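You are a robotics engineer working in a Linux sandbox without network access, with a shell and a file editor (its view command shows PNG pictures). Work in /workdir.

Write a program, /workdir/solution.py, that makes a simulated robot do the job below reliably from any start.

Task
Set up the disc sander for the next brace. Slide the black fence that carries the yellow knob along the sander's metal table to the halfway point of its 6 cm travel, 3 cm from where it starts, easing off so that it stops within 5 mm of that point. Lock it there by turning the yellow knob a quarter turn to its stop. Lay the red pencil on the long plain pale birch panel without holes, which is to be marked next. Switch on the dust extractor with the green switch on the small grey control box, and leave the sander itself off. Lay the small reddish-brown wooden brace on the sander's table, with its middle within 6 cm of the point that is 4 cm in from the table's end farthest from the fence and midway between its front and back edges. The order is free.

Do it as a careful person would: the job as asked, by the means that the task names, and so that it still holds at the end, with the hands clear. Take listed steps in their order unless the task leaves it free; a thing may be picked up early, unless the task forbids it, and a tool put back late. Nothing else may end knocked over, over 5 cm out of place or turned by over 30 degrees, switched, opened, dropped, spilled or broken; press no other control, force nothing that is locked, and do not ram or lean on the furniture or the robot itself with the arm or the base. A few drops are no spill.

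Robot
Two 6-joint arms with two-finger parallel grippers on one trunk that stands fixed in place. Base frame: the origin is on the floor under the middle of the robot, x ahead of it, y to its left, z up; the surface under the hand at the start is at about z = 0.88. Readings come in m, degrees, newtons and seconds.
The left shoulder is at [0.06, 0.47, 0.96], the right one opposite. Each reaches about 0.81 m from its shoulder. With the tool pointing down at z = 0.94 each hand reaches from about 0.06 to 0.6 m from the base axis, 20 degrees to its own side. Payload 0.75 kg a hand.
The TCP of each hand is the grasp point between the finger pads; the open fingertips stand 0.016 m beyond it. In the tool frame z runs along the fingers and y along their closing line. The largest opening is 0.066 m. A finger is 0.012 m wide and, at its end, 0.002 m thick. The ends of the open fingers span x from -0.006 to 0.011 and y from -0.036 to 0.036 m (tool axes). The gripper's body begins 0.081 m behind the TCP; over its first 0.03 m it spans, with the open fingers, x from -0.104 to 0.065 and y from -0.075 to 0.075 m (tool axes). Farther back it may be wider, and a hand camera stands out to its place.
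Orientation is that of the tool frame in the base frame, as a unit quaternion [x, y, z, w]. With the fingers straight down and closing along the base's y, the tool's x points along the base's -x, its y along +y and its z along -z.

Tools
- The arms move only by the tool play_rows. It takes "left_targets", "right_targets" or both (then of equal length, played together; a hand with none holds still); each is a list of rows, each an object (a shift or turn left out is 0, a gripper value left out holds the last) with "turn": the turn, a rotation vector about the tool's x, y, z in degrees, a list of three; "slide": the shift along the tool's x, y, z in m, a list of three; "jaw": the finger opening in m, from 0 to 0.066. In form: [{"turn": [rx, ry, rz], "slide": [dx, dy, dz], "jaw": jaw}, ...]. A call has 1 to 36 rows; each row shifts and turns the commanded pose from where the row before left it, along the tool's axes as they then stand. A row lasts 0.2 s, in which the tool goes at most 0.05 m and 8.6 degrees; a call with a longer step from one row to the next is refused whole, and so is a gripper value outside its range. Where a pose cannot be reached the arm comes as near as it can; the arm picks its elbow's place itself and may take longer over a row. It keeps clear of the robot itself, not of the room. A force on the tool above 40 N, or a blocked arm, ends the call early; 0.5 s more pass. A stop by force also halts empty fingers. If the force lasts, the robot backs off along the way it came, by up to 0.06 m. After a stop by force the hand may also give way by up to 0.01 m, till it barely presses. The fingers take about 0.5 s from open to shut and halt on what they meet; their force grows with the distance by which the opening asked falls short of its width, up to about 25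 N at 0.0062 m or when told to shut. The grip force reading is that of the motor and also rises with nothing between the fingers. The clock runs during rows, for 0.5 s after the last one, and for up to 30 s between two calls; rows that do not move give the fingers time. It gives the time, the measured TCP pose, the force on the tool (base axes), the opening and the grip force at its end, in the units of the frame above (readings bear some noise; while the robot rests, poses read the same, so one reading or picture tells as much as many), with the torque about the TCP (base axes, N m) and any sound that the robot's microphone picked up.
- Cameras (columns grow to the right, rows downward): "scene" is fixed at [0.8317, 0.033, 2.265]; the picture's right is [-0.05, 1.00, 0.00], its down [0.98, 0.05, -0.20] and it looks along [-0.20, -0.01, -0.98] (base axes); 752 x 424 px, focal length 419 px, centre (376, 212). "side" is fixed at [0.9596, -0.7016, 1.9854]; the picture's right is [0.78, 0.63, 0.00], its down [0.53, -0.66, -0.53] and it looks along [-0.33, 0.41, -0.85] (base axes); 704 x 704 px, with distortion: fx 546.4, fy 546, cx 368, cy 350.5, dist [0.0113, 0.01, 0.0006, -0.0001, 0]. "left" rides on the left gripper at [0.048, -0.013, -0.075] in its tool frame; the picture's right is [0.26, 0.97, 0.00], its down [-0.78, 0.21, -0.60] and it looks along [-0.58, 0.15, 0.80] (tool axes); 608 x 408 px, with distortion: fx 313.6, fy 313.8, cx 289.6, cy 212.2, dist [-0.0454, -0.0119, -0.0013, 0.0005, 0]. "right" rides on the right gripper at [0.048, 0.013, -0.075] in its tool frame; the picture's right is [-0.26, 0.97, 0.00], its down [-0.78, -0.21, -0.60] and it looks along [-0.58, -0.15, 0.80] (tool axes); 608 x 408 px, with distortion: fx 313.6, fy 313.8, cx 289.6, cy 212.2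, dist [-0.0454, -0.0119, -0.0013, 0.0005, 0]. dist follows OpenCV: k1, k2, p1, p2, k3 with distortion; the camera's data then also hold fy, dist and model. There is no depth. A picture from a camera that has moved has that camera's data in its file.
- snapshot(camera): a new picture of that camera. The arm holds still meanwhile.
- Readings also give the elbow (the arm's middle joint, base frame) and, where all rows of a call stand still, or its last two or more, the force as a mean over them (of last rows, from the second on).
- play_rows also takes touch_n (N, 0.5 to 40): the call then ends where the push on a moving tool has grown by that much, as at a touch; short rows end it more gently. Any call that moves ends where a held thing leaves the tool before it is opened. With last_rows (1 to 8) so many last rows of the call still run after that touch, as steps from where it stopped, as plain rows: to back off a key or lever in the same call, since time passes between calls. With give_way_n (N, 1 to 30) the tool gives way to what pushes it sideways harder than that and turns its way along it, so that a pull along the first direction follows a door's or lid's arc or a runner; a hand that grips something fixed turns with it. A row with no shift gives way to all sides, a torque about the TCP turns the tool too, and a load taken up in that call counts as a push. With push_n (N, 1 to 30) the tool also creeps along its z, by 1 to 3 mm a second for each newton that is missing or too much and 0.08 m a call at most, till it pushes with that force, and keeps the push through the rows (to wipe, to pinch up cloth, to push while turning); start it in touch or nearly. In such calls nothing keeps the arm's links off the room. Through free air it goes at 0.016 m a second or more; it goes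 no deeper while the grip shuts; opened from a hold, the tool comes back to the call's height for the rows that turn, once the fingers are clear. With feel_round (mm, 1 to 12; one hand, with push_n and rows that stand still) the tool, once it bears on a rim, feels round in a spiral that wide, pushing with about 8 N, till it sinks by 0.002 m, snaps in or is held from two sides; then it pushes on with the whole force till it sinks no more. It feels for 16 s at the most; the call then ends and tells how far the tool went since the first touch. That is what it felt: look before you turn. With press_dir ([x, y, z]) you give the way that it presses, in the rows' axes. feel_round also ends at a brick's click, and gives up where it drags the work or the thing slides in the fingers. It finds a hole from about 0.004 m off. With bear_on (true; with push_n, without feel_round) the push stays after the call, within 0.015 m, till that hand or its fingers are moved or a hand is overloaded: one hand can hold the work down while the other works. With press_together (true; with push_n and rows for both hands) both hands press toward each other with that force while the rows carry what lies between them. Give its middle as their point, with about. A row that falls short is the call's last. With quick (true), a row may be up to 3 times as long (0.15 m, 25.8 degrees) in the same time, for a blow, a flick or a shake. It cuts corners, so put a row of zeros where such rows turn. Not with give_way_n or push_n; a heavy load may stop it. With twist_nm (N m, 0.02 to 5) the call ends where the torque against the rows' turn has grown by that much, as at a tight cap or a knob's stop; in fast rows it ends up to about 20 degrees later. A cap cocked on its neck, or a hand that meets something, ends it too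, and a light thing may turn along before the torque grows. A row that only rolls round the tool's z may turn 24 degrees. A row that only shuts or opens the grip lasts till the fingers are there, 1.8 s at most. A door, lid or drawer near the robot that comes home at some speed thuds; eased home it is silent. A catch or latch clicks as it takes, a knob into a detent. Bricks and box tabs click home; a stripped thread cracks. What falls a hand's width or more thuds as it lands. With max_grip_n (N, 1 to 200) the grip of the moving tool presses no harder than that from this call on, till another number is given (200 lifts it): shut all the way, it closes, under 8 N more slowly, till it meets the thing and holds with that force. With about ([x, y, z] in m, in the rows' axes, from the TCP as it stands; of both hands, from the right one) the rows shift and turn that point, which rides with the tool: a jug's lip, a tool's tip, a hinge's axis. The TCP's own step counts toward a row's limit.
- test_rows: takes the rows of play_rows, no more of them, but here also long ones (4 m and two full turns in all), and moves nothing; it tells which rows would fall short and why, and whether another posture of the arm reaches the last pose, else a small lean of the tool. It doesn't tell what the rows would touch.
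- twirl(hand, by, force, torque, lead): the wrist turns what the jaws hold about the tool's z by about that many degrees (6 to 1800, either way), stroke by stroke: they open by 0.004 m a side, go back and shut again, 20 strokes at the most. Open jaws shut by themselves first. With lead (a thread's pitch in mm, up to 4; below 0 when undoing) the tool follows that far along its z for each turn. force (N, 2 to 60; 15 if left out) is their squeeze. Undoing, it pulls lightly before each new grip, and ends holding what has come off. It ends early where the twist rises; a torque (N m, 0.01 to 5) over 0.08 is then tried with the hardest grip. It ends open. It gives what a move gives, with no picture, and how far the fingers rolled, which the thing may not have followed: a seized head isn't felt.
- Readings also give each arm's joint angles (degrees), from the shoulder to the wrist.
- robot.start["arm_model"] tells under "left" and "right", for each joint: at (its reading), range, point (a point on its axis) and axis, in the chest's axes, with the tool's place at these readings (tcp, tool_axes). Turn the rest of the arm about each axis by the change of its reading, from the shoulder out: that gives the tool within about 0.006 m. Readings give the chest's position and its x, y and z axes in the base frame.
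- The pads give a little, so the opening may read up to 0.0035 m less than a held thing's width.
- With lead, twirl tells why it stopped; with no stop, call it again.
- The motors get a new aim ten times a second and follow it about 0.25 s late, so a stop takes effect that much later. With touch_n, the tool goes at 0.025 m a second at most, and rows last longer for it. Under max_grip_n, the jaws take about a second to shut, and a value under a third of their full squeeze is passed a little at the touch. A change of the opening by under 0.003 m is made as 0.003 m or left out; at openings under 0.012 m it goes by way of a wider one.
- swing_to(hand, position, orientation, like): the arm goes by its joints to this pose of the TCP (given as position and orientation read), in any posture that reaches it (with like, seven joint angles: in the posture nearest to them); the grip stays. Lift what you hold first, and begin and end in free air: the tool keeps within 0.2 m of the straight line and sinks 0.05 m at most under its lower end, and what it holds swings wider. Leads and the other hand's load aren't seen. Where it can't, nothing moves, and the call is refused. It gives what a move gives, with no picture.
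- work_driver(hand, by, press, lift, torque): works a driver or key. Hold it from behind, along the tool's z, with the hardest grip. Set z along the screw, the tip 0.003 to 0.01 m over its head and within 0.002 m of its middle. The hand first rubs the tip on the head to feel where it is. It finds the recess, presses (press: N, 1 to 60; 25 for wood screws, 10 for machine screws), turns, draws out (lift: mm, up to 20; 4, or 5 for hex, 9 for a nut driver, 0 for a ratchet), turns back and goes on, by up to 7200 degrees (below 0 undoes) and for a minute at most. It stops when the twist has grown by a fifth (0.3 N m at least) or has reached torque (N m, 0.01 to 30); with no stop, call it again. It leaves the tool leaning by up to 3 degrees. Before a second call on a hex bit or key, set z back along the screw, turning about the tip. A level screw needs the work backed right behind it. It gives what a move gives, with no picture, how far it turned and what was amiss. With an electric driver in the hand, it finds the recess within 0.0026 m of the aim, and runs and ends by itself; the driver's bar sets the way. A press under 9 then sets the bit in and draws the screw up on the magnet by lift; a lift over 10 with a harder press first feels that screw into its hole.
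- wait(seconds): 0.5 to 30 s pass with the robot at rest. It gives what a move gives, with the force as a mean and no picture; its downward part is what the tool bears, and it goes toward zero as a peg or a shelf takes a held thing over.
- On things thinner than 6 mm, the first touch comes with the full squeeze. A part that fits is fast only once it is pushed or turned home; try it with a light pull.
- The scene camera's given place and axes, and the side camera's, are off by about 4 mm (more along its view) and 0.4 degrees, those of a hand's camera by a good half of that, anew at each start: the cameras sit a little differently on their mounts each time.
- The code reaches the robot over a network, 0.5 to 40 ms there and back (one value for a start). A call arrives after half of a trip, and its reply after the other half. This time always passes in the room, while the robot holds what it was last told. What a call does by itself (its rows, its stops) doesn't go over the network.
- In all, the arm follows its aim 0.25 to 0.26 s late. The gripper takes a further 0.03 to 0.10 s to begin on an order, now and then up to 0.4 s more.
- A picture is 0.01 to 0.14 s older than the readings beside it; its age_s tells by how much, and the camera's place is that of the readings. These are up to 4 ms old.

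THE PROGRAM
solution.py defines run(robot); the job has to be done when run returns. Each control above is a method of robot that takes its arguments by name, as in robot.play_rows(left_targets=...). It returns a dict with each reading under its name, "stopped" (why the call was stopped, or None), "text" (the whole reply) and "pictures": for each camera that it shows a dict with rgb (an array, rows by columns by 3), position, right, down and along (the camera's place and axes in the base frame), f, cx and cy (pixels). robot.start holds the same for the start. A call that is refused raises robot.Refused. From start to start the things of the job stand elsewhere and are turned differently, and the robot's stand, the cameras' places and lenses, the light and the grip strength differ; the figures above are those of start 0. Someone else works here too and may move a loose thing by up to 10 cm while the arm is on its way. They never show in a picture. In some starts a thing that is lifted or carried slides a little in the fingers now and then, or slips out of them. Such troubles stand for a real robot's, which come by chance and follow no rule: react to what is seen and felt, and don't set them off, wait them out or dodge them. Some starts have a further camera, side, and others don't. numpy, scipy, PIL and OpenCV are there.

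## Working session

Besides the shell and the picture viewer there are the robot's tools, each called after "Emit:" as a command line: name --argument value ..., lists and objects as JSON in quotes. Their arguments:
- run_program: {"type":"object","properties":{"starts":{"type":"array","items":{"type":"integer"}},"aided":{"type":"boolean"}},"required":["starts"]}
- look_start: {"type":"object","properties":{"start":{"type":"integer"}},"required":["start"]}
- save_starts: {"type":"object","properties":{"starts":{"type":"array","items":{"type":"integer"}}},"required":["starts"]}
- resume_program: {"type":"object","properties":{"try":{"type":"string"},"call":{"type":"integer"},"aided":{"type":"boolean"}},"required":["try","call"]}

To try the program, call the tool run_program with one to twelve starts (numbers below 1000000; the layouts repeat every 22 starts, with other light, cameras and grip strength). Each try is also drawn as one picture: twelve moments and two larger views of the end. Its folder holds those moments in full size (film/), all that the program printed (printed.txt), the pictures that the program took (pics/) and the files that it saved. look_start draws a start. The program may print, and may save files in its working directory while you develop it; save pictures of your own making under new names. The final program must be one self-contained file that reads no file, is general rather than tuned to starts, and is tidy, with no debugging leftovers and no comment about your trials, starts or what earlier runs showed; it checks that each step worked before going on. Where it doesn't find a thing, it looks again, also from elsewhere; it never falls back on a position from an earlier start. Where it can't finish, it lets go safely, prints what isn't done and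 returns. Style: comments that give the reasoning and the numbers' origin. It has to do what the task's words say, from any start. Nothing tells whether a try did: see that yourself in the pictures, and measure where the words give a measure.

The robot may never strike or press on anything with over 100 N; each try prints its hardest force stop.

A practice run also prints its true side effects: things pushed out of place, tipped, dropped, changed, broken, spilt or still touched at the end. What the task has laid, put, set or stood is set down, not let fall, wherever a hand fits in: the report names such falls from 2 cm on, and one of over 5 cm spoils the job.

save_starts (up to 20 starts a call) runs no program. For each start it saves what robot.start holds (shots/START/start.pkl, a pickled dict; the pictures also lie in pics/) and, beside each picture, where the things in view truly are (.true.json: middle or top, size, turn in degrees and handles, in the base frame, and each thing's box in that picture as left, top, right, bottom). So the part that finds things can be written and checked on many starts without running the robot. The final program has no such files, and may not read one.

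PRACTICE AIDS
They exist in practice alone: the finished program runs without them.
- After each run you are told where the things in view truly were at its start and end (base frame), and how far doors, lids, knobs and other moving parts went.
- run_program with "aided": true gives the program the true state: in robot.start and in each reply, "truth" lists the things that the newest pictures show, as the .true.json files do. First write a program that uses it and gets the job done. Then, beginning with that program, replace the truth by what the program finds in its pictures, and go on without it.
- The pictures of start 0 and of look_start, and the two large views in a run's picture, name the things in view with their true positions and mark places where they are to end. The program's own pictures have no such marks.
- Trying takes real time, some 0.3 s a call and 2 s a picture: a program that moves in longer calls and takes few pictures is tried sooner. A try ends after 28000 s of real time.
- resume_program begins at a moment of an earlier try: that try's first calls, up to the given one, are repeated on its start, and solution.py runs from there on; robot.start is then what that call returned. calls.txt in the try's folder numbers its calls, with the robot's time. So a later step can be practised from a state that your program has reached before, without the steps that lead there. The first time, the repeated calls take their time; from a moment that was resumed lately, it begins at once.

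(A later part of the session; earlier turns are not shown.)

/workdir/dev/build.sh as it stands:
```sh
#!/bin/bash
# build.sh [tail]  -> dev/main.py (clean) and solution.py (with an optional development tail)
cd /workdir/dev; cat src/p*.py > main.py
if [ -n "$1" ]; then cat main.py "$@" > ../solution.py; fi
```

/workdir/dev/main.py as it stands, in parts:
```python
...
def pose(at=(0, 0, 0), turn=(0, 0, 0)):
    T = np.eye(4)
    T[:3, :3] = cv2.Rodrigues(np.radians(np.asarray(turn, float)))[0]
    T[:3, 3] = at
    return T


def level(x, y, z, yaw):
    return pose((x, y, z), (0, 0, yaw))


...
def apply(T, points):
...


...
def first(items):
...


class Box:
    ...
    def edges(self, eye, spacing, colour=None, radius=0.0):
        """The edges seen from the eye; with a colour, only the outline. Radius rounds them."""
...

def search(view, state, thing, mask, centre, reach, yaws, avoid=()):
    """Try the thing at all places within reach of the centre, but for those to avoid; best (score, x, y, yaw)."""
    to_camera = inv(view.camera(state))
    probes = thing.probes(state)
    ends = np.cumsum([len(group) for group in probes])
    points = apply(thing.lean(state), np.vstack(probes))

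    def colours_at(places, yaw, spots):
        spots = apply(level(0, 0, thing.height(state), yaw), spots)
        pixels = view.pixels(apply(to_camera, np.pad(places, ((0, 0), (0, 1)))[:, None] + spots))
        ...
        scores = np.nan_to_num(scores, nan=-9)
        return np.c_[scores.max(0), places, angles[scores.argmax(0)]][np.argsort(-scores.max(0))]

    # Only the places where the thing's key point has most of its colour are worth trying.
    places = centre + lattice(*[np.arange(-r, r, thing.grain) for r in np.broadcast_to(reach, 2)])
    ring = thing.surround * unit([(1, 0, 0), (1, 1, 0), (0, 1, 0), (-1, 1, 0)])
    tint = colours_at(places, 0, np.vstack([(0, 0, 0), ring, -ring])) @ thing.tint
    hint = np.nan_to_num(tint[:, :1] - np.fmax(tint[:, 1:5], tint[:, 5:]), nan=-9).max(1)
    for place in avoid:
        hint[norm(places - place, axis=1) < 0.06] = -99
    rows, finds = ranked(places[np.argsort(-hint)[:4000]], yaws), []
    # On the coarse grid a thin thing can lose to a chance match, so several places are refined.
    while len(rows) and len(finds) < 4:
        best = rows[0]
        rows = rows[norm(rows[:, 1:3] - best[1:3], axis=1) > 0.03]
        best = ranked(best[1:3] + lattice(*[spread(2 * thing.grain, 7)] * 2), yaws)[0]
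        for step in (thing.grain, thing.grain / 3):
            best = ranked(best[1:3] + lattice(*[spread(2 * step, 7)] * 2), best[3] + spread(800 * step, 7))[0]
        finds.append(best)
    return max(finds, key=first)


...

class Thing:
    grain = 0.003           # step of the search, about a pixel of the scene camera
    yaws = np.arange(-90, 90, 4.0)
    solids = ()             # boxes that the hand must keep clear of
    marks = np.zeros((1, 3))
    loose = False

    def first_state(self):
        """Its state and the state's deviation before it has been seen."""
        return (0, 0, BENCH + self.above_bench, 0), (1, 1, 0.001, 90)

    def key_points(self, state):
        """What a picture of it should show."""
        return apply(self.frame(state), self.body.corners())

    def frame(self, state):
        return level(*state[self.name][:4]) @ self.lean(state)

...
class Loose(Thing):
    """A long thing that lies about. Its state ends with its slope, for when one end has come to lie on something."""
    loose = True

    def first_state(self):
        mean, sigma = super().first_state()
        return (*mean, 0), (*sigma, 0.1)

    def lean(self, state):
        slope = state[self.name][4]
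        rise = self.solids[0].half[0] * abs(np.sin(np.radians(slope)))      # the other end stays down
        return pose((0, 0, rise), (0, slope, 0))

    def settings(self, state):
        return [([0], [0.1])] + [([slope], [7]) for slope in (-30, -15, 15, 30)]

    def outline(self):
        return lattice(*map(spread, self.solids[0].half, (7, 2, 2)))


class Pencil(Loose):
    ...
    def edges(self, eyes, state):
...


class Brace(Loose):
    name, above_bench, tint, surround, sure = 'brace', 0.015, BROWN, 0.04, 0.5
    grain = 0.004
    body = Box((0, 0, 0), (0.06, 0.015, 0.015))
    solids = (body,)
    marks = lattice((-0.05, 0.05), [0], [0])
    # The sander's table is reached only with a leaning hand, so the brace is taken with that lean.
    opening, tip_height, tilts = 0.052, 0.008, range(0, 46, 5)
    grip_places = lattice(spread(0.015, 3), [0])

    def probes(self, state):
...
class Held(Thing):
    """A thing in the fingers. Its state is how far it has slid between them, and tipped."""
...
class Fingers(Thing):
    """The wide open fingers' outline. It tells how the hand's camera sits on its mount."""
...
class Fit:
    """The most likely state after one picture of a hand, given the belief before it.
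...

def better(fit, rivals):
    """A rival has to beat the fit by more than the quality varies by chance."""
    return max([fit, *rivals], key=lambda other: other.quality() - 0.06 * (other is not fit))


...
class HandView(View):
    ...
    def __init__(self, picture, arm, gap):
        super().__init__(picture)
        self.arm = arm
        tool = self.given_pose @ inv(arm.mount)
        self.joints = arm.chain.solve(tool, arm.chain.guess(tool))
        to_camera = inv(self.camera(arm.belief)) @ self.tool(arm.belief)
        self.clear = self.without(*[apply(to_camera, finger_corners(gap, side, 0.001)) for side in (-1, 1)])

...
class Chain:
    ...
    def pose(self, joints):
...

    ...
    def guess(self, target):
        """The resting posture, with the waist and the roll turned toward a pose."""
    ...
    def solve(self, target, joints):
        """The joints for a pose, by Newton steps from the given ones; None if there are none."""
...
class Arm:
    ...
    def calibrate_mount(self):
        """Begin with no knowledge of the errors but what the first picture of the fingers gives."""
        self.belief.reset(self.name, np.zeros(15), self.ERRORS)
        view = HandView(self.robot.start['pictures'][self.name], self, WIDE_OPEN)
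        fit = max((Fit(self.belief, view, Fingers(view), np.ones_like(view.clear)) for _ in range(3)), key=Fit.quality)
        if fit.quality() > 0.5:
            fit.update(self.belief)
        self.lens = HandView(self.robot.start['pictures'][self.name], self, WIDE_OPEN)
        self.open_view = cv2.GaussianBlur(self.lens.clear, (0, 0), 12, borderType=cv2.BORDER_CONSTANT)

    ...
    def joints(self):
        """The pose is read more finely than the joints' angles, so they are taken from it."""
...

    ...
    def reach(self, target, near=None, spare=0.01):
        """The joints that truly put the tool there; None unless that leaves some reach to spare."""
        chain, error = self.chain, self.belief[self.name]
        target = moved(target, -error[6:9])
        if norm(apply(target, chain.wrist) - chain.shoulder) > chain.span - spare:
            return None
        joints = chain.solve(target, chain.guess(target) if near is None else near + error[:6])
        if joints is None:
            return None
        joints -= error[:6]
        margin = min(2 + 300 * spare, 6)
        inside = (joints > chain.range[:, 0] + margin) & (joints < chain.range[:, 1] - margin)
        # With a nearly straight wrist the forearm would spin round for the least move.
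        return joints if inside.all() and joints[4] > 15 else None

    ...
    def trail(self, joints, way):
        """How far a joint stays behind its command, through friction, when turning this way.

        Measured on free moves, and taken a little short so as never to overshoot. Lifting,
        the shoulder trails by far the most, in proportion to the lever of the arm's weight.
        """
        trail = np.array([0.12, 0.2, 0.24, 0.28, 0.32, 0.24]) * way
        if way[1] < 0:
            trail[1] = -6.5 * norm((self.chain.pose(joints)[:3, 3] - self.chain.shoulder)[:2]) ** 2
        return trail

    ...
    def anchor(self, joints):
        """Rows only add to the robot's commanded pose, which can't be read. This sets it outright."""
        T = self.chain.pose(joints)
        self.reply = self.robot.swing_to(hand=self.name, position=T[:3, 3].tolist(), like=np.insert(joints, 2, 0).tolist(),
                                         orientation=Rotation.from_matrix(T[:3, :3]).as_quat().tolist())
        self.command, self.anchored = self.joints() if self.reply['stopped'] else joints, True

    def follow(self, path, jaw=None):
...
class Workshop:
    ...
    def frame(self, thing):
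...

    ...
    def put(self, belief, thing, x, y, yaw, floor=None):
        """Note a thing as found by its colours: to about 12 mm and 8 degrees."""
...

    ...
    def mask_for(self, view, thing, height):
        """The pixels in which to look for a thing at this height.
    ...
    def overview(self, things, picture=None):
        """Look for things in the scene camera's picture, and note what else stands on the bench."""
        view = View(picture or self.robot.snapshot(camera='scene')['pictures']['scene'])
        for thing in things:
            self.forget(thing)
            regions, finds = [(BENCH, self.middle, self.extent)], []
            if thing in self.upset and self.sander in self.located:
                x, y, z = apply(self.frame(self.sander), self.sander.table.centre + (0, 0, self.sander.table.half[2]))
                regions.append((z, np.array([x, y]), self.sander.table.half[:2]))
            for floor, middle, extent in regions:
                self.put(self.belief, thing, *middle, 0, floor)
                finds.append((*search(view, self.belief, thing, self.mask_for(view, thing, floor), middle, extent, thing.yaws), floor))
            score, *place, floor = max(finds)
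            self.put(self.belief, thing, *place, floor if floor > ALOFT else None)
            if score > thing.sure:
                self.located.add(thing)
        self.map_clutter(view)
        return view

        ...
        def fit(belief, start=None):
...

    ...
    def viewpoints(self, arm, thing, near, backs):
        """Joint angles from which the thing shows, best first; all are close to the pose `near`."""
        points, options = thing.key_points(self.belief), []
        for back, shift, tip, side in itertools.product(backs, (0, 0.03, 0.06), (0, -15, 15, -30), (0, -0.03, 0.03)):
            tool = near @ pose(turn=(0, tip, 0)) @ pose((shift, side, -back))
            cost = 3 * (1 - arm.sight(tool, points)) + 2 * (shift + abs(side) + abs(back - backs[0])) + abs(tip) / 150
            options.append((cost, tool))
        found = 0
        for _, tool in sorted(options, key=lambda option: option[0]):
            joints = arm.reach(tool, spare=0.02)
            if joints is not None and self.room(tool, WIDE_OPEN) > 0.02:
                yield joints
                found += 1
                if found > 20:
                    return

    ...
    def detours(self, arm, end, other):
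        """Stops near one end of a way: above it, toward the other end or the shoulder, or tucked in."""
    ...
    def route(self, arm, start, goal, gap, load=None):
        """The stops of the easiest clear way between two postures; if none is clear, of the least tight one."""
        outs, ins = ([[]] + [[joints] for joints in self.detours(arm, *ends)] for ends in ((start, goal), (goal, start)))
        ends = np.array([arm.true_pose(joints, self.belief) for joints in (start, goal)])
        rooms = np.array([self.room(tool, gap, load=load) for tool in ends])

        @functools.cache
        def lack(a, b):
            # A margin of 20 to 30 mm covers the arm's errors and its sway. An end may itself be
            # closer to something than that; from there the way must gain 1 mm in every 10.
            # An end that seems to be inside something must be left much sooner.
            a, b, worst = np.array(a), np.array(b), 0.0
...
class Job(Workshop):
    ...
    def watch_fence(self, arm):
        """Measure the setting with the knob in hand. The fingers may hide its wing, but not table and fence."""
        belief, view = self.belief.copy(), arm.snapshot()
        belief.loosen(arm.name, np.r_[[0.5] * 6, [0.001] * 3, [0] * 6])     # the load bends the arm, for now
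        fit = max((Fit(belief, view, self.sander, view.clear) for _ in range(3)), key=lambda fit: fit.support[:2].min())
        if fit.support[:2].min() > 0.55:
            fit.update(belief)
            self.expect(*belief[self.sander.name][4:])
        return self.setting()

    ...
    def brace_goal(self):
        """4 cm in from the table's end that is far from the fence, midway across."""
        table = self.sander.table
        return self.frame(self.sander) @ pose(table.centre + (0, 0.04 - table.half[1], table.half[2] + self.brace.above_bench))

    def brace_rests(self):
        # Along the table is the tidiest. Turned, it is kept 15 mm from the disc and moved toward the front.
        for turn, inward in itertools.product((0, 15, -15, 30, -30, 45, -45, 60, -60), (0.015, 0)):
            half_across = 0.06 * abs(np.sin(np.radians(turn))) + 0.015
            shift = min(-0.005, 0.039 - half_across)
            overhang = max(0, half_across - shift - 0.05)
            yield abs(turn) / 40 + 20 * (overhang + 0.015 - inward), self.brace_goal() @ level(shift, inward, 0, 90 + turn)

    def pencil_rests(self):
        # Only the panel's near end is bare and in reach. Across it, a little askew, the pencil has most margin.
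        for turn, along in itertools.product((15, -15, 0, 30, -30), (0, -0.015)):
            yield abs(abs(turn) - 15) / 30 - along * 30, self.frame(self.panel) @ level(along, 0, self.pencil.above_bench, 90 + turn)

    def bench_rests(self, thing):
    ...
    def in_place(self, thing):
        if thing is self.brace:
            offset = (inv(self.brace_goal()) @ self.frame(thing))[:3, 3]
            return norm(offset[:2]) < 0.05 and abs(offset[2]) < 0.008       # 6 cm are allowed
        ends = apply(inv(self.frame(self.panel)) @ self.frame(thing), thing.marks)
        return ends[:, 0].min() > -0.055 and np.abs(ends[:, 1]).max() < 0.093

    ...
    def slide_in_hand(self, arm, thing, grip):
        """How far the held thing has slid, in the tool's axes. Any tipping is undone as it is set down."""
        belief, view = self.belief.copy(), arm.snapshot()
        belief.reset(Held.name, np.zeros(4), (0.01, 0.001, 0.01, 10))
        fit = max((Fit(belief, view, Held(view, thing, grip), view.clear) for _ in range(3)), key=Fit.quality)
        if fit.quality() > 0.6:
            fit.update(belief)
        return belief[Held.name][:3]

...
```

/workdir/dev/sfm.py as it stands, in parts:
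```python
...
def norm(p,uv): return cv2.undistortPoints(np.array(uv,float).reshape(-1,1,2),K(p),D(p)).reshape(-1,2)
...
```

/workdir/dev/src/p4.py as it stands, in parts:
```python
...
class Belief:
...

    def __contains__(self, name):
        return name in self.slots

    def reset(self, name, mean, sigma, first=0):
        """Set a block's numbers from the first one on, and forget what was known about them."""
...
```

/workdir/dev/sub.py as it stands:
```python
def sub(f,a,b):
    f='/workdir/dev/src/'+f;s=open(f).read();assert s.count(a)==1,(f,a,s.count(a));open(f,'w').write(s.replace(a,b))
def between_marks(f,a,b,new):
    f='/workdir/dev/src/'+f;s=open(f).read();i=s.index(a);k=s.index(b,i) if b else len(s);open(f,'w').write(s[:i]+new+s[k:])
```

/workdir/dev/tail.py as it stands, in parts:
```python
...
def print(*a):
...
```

View /workdir/runs/033_start241/film.png

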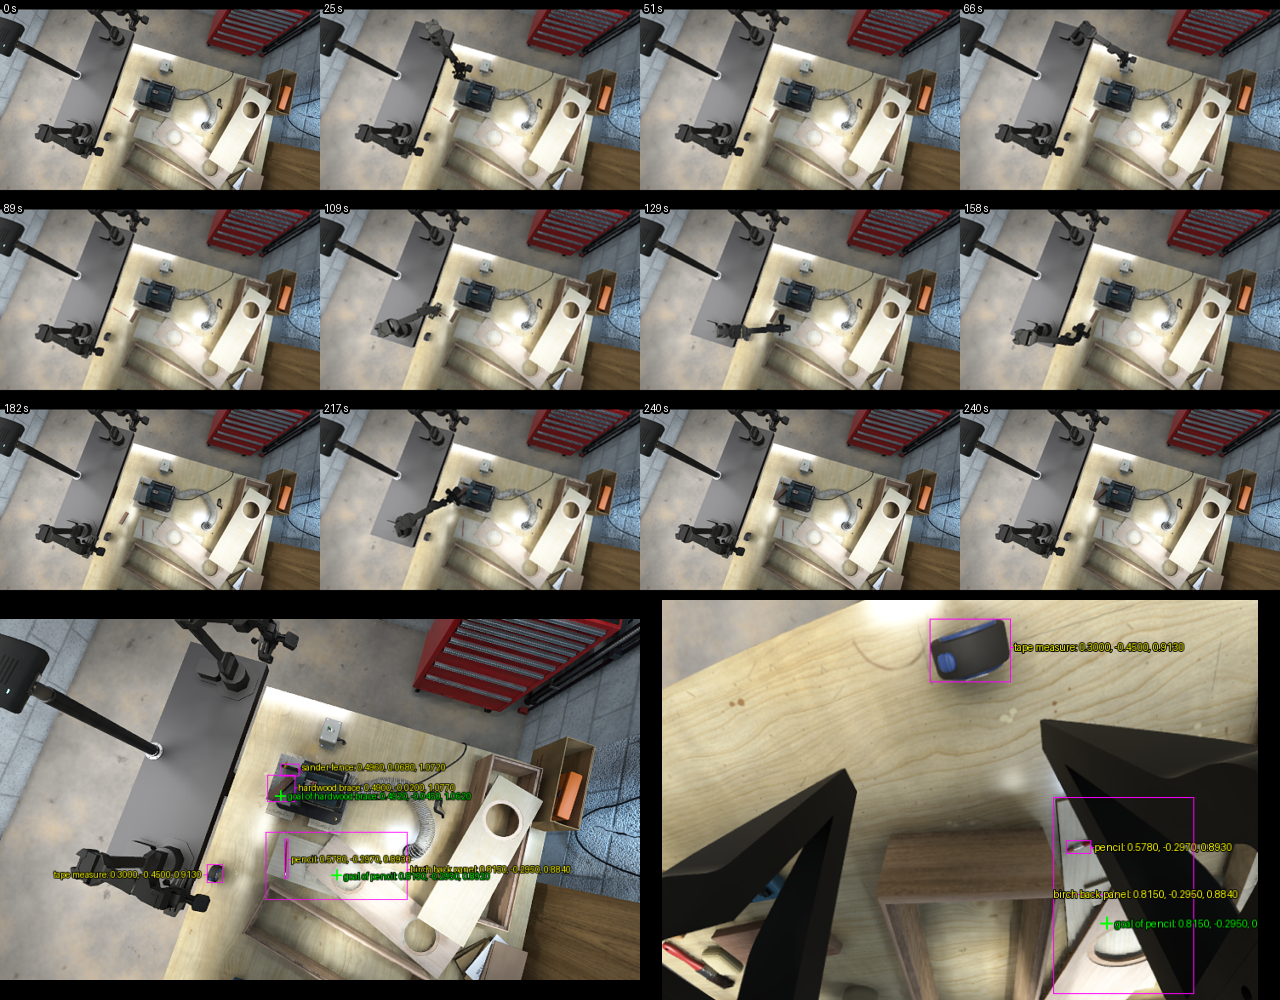

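```bash
cd /workdir/dev; cp -r src src_before_tidy; cat > /tmp/tidy1.py <<'EOF'
from sub import *
# ---- p2
sub('p2.py', '''def search(view, state, thing, mask, centre, reach, yaws, avoid=()):
    """Try the thing at all places within reach of the centre, but for those to avoid; best (score, x, y, yaw)."""''',
'''def search(view, state, thing, mask, centre, reach, yaws):
    """Try the thing at all places within reach of the centre; gives the best (score, x, y, yaw)."""''')
sub('p2.py', '''    for place in avoid:
        hint[norm(places - place, axis=1) < 0.06] = -99
''', '')
sub('p2.py', '''        for step in (thing.grain, thing.grain / 3):
''', '''        for step in (thing.grain, thing.grain / 3):     # a turn of 800 * step moves its ends by about a step
''')
# ---- p3
sub('p3.py', '''class Thing:
    grain''', '''class Thing:
    """What all kinds of thing share. Each kind also gives:

    above_bench  the height of its frame
    tint         the colour that stands out at its frame's origin, against spots `surround` away
    probes       groups of points on and beside it, from whose colours `score` judges a place
    sure         the score, of about 1 for a perfect match, from which it counts as found
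    edges        each part's edges, as seen from `eyes`: the camera's place in each part's frame
    """
    grain''')
sub('p3.py', '''    marks = np.zeros((1, 3))
''', '''    marks = np.zeros((1, 3))    # points by which a find of the search is handed to the edge fit
''')
sub('p3.py', '''    grain = 0.003           # step of the search, about a pixel of the scene camera
    yaws = np.arange(-90, 90, 4.0)
    solids = ()             # boxes''', '''    grain = 0.003               # step of the search, about a pixel of the scene camera
    yaws = np.arange(-90, 90, 4.0)
    solids = ()                 # boxes''')
sub('p3.py', '''    """A long thing that lies about. Its state ends with its slope, for when one end has come to lie on something."""
''', '''    """A long thing that lies about. Its state ends with its slope, as one end may lie on something.

    Each kind tells how it is taken: the fingers' `opening`, their `tip_height` over what it
    lies on, the hand's `tilts`, and the `grip_places` along it and to its side.
    """
''')
sub('p3.py', '''class Brace(Loose):
    name''', '''class Brace(Loose):
    """A block of 120 x 30 x 30 mm, with its frame in the middle."""
    name''')
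# ---- p5
sub('p5.py', '''        self.arm = arm
        tool = self.given_pose @ inv(arm.mount)
        self.joints = arm.chain.solve(tool, arm.chain.guess(tool))
''', '''        self.arm = arm
        self.joints = arm.chain.solve(self.given_pose @ inv(arm.mount), arm.joints())
''')
sub('p5.py', '''        Measured on free moves, and taken a little short so as never to overshoot. Lifting,
        the shoulder trails by far the most, in proportion to the lever of the arm's weight.
''', '''        These are the joints' lags in free air, taken a little short so as never to overshoot.
        Lifting, the shoulder trails by far the most, and the more the farther the arm is out.
''')
sub('p5.py', '''        T = self.chain.pose(joints)
        self.reply = self.robot.swing_to(hand=self.name, position=T[:3, 3].tolist(), like=np.insert(joints, 2, 0).tolist(),
                                         orientation=Rotation.from_matrix(T[:3, :3]).as_quat().tolist())
''', '''        T = self.chain.pose(joints)
        self.reply = self.robot.swing_to(hand=self.name, position=T[:3, 3].tolist(),
                                         orientation=Rotation.from_matrix(T[:3, :3]).as_quat().tolist(),
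                                         like=np.insert(joints, 2, 0).tolist())
''')
sub('p5.py', '''        margin = min(2 + 300 * spare, 6)
''', '''        margin = min(2 + 300 * spare, 6)        # degrees kept from the joints' limits, for later nudges
''')
sub('p5.py', '''        fit = max((Fit(self.belief, view, Fingers(view), np.ones_like(view.clear)) for _ in range(3)), key=Fit.quality)
''', '''        fit = max(fits(self.belief, view, Fingers(view), np.ones_like(view.clear)), key=Fit.quality)
''')
sub('p4.py', '''def better(fit, rivals):''', '''def fits(belief, view, thing, mask):
    """Three tries at one fit, since its sampling may settle on the wrong edges."""
    return [Fit(belief, view, thing, mask) for _ in range(3)]


def better(fit, rivals):''')
sub('p7.py', '''        fit = max((Fit(belief, view, self.sander, view.clear) for _ in range(3)), key=lambda fit: fit.support[:2].min())
''', '''        fit = max(fits(belief, view, self.sander, view.clear), key=lambda fit: fit.support[:2].min())
''')
sub('p7.py', '''        fit = max((Fit(belief, view, Held(view, thing, grip), view.clear) for _ in range(3)), key=Fit.quality)
''', '''        fit = max(fits(belief, view, Held(view, thing, grip), view.clear), key=Fit.quality)
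''')
# ---- p6
sub('p6.py', '''                x, y, z = apply(self.frame(self.sander), self.sander.table.centre + (0, 0, self.sander.table.half[2]))
                regions.append((z, np.array([x, y]), self.sander.table.half[:2]))
            for floor, middle, extent in regions:
                self.put(self.belief, thing, *middle, 0, floor)
                finds.append((*search(view, self.belief, thing, self.mask_for(view, thing, floor), middle, extent, thing.yaws), floor))
''', '''                table = self.sander.table
                x, y, z = apply(self.frame(self.sander), table.centre + (0, 0, table.half[2]))
                regions.append((z, np.array([x, y]), table.half[:2]))
            for floor, middle, extent in regions:
                self.put(self.belief, thing, *middle, 0, floor)
                mask = self.mask_for(view, thing, floor)
                finds.append((*search(view, self.belief, thing, mask, middle, extent, thing.yaws), floor))
''')
sub('p6.py', '''        outs, ins = ([[]] + [[joints] for joints in self.detours(arm, *ends)] for ends in ((start, goal), (goal, start)))
''', '''        outs = [[]] + [[joints] for joints in self.detours(arm, start, goal)]
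        ins = [[]] + [[joints] for joints in self.detours(arm, goal, start)]
''')
sub('p6.py', '''        """Joint angles from which the thing shows, best first; all are close to the pose `near`."""
''', '''        """Joint angles from which the thing shows, best first.

        All are close to the pose `near`, where the hand is to work, so the arm's errors are the same as there.
        """
''')
# ---- p7
sub('p7.py', '''        return self.frame(self.sander) @ pose(table.centre + (0, 0.04 - table.half[1], table.half[2] + self.brace.above_bench))
''', '''        offset = (0, 0.04 - table.half[1], table.half[2] + self.brace.above_bench)
        return self.frame(self.sander) @ pose(table.centre + offset)
''')
sub('p7.py', '''            yield abs(turn) / 40 + 20 * (overhang + 0.015 - inward), self.brace_goal() @ level(shift, inward, 0, 90 + turn)
''', '''            cost = abs(turn) / 40 + 20 * (overhang + 0.015 - inward)
            yield cost, self.brace_goal() @ level(shift, inward, 0, 90 + turn)
''')
sub('p7.py', '''        # Along the table is the tidiest. Turned, it is kept 15 mm from the disc and moved toward the front.
''', '''        """Poses (cost, pose) to lay the brace in. A little inward of the goal it is clear of the table's end."""
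        # Along the table is the tidiest. Turned, it is moved toward the front, to stay 15 mm from the disc.
''')
sub('p7.py', '''            yield abs(abs(turn) - 15) / 30 - along * 30, self.frame(self.panel) @ level(along, 0, self.pencil.above_bench, 90 + turn)
''', '''            cost = abs(abs(turn) - 15) / 30 - along * 30
            yield cost, self.frame(self.panel) @ level(along, 0, self.pencil.above_bench, 90 + turn)
''')
sub('p7.py', '''        ends = apply(inv(self.frame(self.panel)) @ self.frame(thing), thing.marks)
        return''', '''        # Both ends of the pencil's paint are to be 5 mm inside the panel's edges.
        ends = apply(inv(self.frame(self.panel)) @ self.frame(thing), thing.marks)
        return''')
EOF
python /tmp/tidy1.py 2>&1 || PYTHONPATH=. python /tmp/tidy1.py; ./build.sh tail.py; awk 'length>120{print FILENAME": "FNR": "length}' src/p*.py
python - <<'EOF'
import ast,re,collections
src=open('/workdir/dev/main.py').read()
t=ast.parse(src)
defs=[n.name for n in ast.walk(t) if isinstance(n,(ast.FunctionDef,ast.ClassDef))]
for d in set(defs):
    if len(re.findall(r'\b'+d+r'\b',src))<=defs.count(d): print('unused',d)
names=collections.Counter(n.id for n in ast.walk(t) if isinstance(n,ast.Name))
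for n in t.body:
    if isinstance(n,ast.Assign):
        for x in n.targets:
            if names[x.id]<2: print('unused const',x.id)
attrs=collections.defaultdict(set)
for n in ast.walk(t):
    if isinstance(n,ast.Attribute): attrs[n.attr].add(type(n.ctx).__name__)
print([a for a,c in attrs.items() if c=={'Store'}])
# unused locals / args
for f in ast.walk(t):
    if isinstance(f,ast.FunctionDef):
        st={n.id for n in ast.walk(f) if isinstance(n,ast.Name) and isinstance(n.ctx,ast.Store)}
        ld={n.id for n in ast.walk(f) if isinstance(n,ast.Name) and isinstance(n.ctx,ast.Load)}
        u=st-ld-{'_'}
        if u: print(f.name,u)
EOF
```

```text
Traceback (most recent call last):
  File "/tmp/tidy1.py", line 1, in <module>
    from sub import *
ModuleNotFoundError: No module named 'sub'
unused run
unused __contains__
unused __getitem__
[]
```

```bash
cd /workdir/dev; grep -n "in self.belief\|in belief\|in state\|in arm.belief" main.py; grep -n "spare\|Fingers(" main.py | head -30
```

```text
569:class Fingers(Thing):
875:        fit = max(fits(self.belief, view, Fingers(view), np.ones_like(view.clear)), key=Fit.quality)
903:    def reach(self, target, near=None, spare=0.01):
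904:        """The joints that truly put the tool there; None unless that leaves some reach to spare."""
907:        if norm(apply(target, chain.wrist) - chain.shoulder) > chain.span - spare:
913:        margin = min(2 + 300 * spare, 6)        # degrees kept from the joints' limits, for later nudges
1007:            joints = self.reach(between(start, target, share), joints, spare=0.001)
1227:            joints = arm.reach(tool, spare=0.02)
1426:                if all(arm.reach(grip, spare=0.028) is not None for grip in grips):
1552:        # Pulling takes reach to spare: near full stretch, friction alone reads like a hard push.
1553:        for spare, stance, arm in itertools.product((0.05, 0.03), stances, arms):
1554:            if arm.reach(self.lever_grip(stance, self.box.OFF), spare=spare) is not None:
1586:        joints = arm.reach(tool, spare=0.002)
1644:        """The cost of working at this pose: next to none with room around the hand and reach to spare."""
1645:        if arm.reach(tool, spare=0.015) is None or arm.reach(self.above(arm, tool), spare=0.008) is None:
1647:        stretched = arm.reach(tool, spare=0.03) is None
```

```bash
cd /workdir/dev; cat > /tmp/tidy2.py <<'EOF'
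from sub import *
sub('p4.py', '''    def __contains__(self, name):
        return name in self.slots

''', '')
sub('p5.py', '''        """The joints that truly put the tool there; None unless that leaves some reach to spare."""
''', '''        """The joints that truly put the tool there; None unless the wrist stays `spare` short of full stretch."""
''')
EOF
PYTHONPATH=. python /tmp/tidy2.py; ./build.sh tail.py
```

```text
(no output)
```

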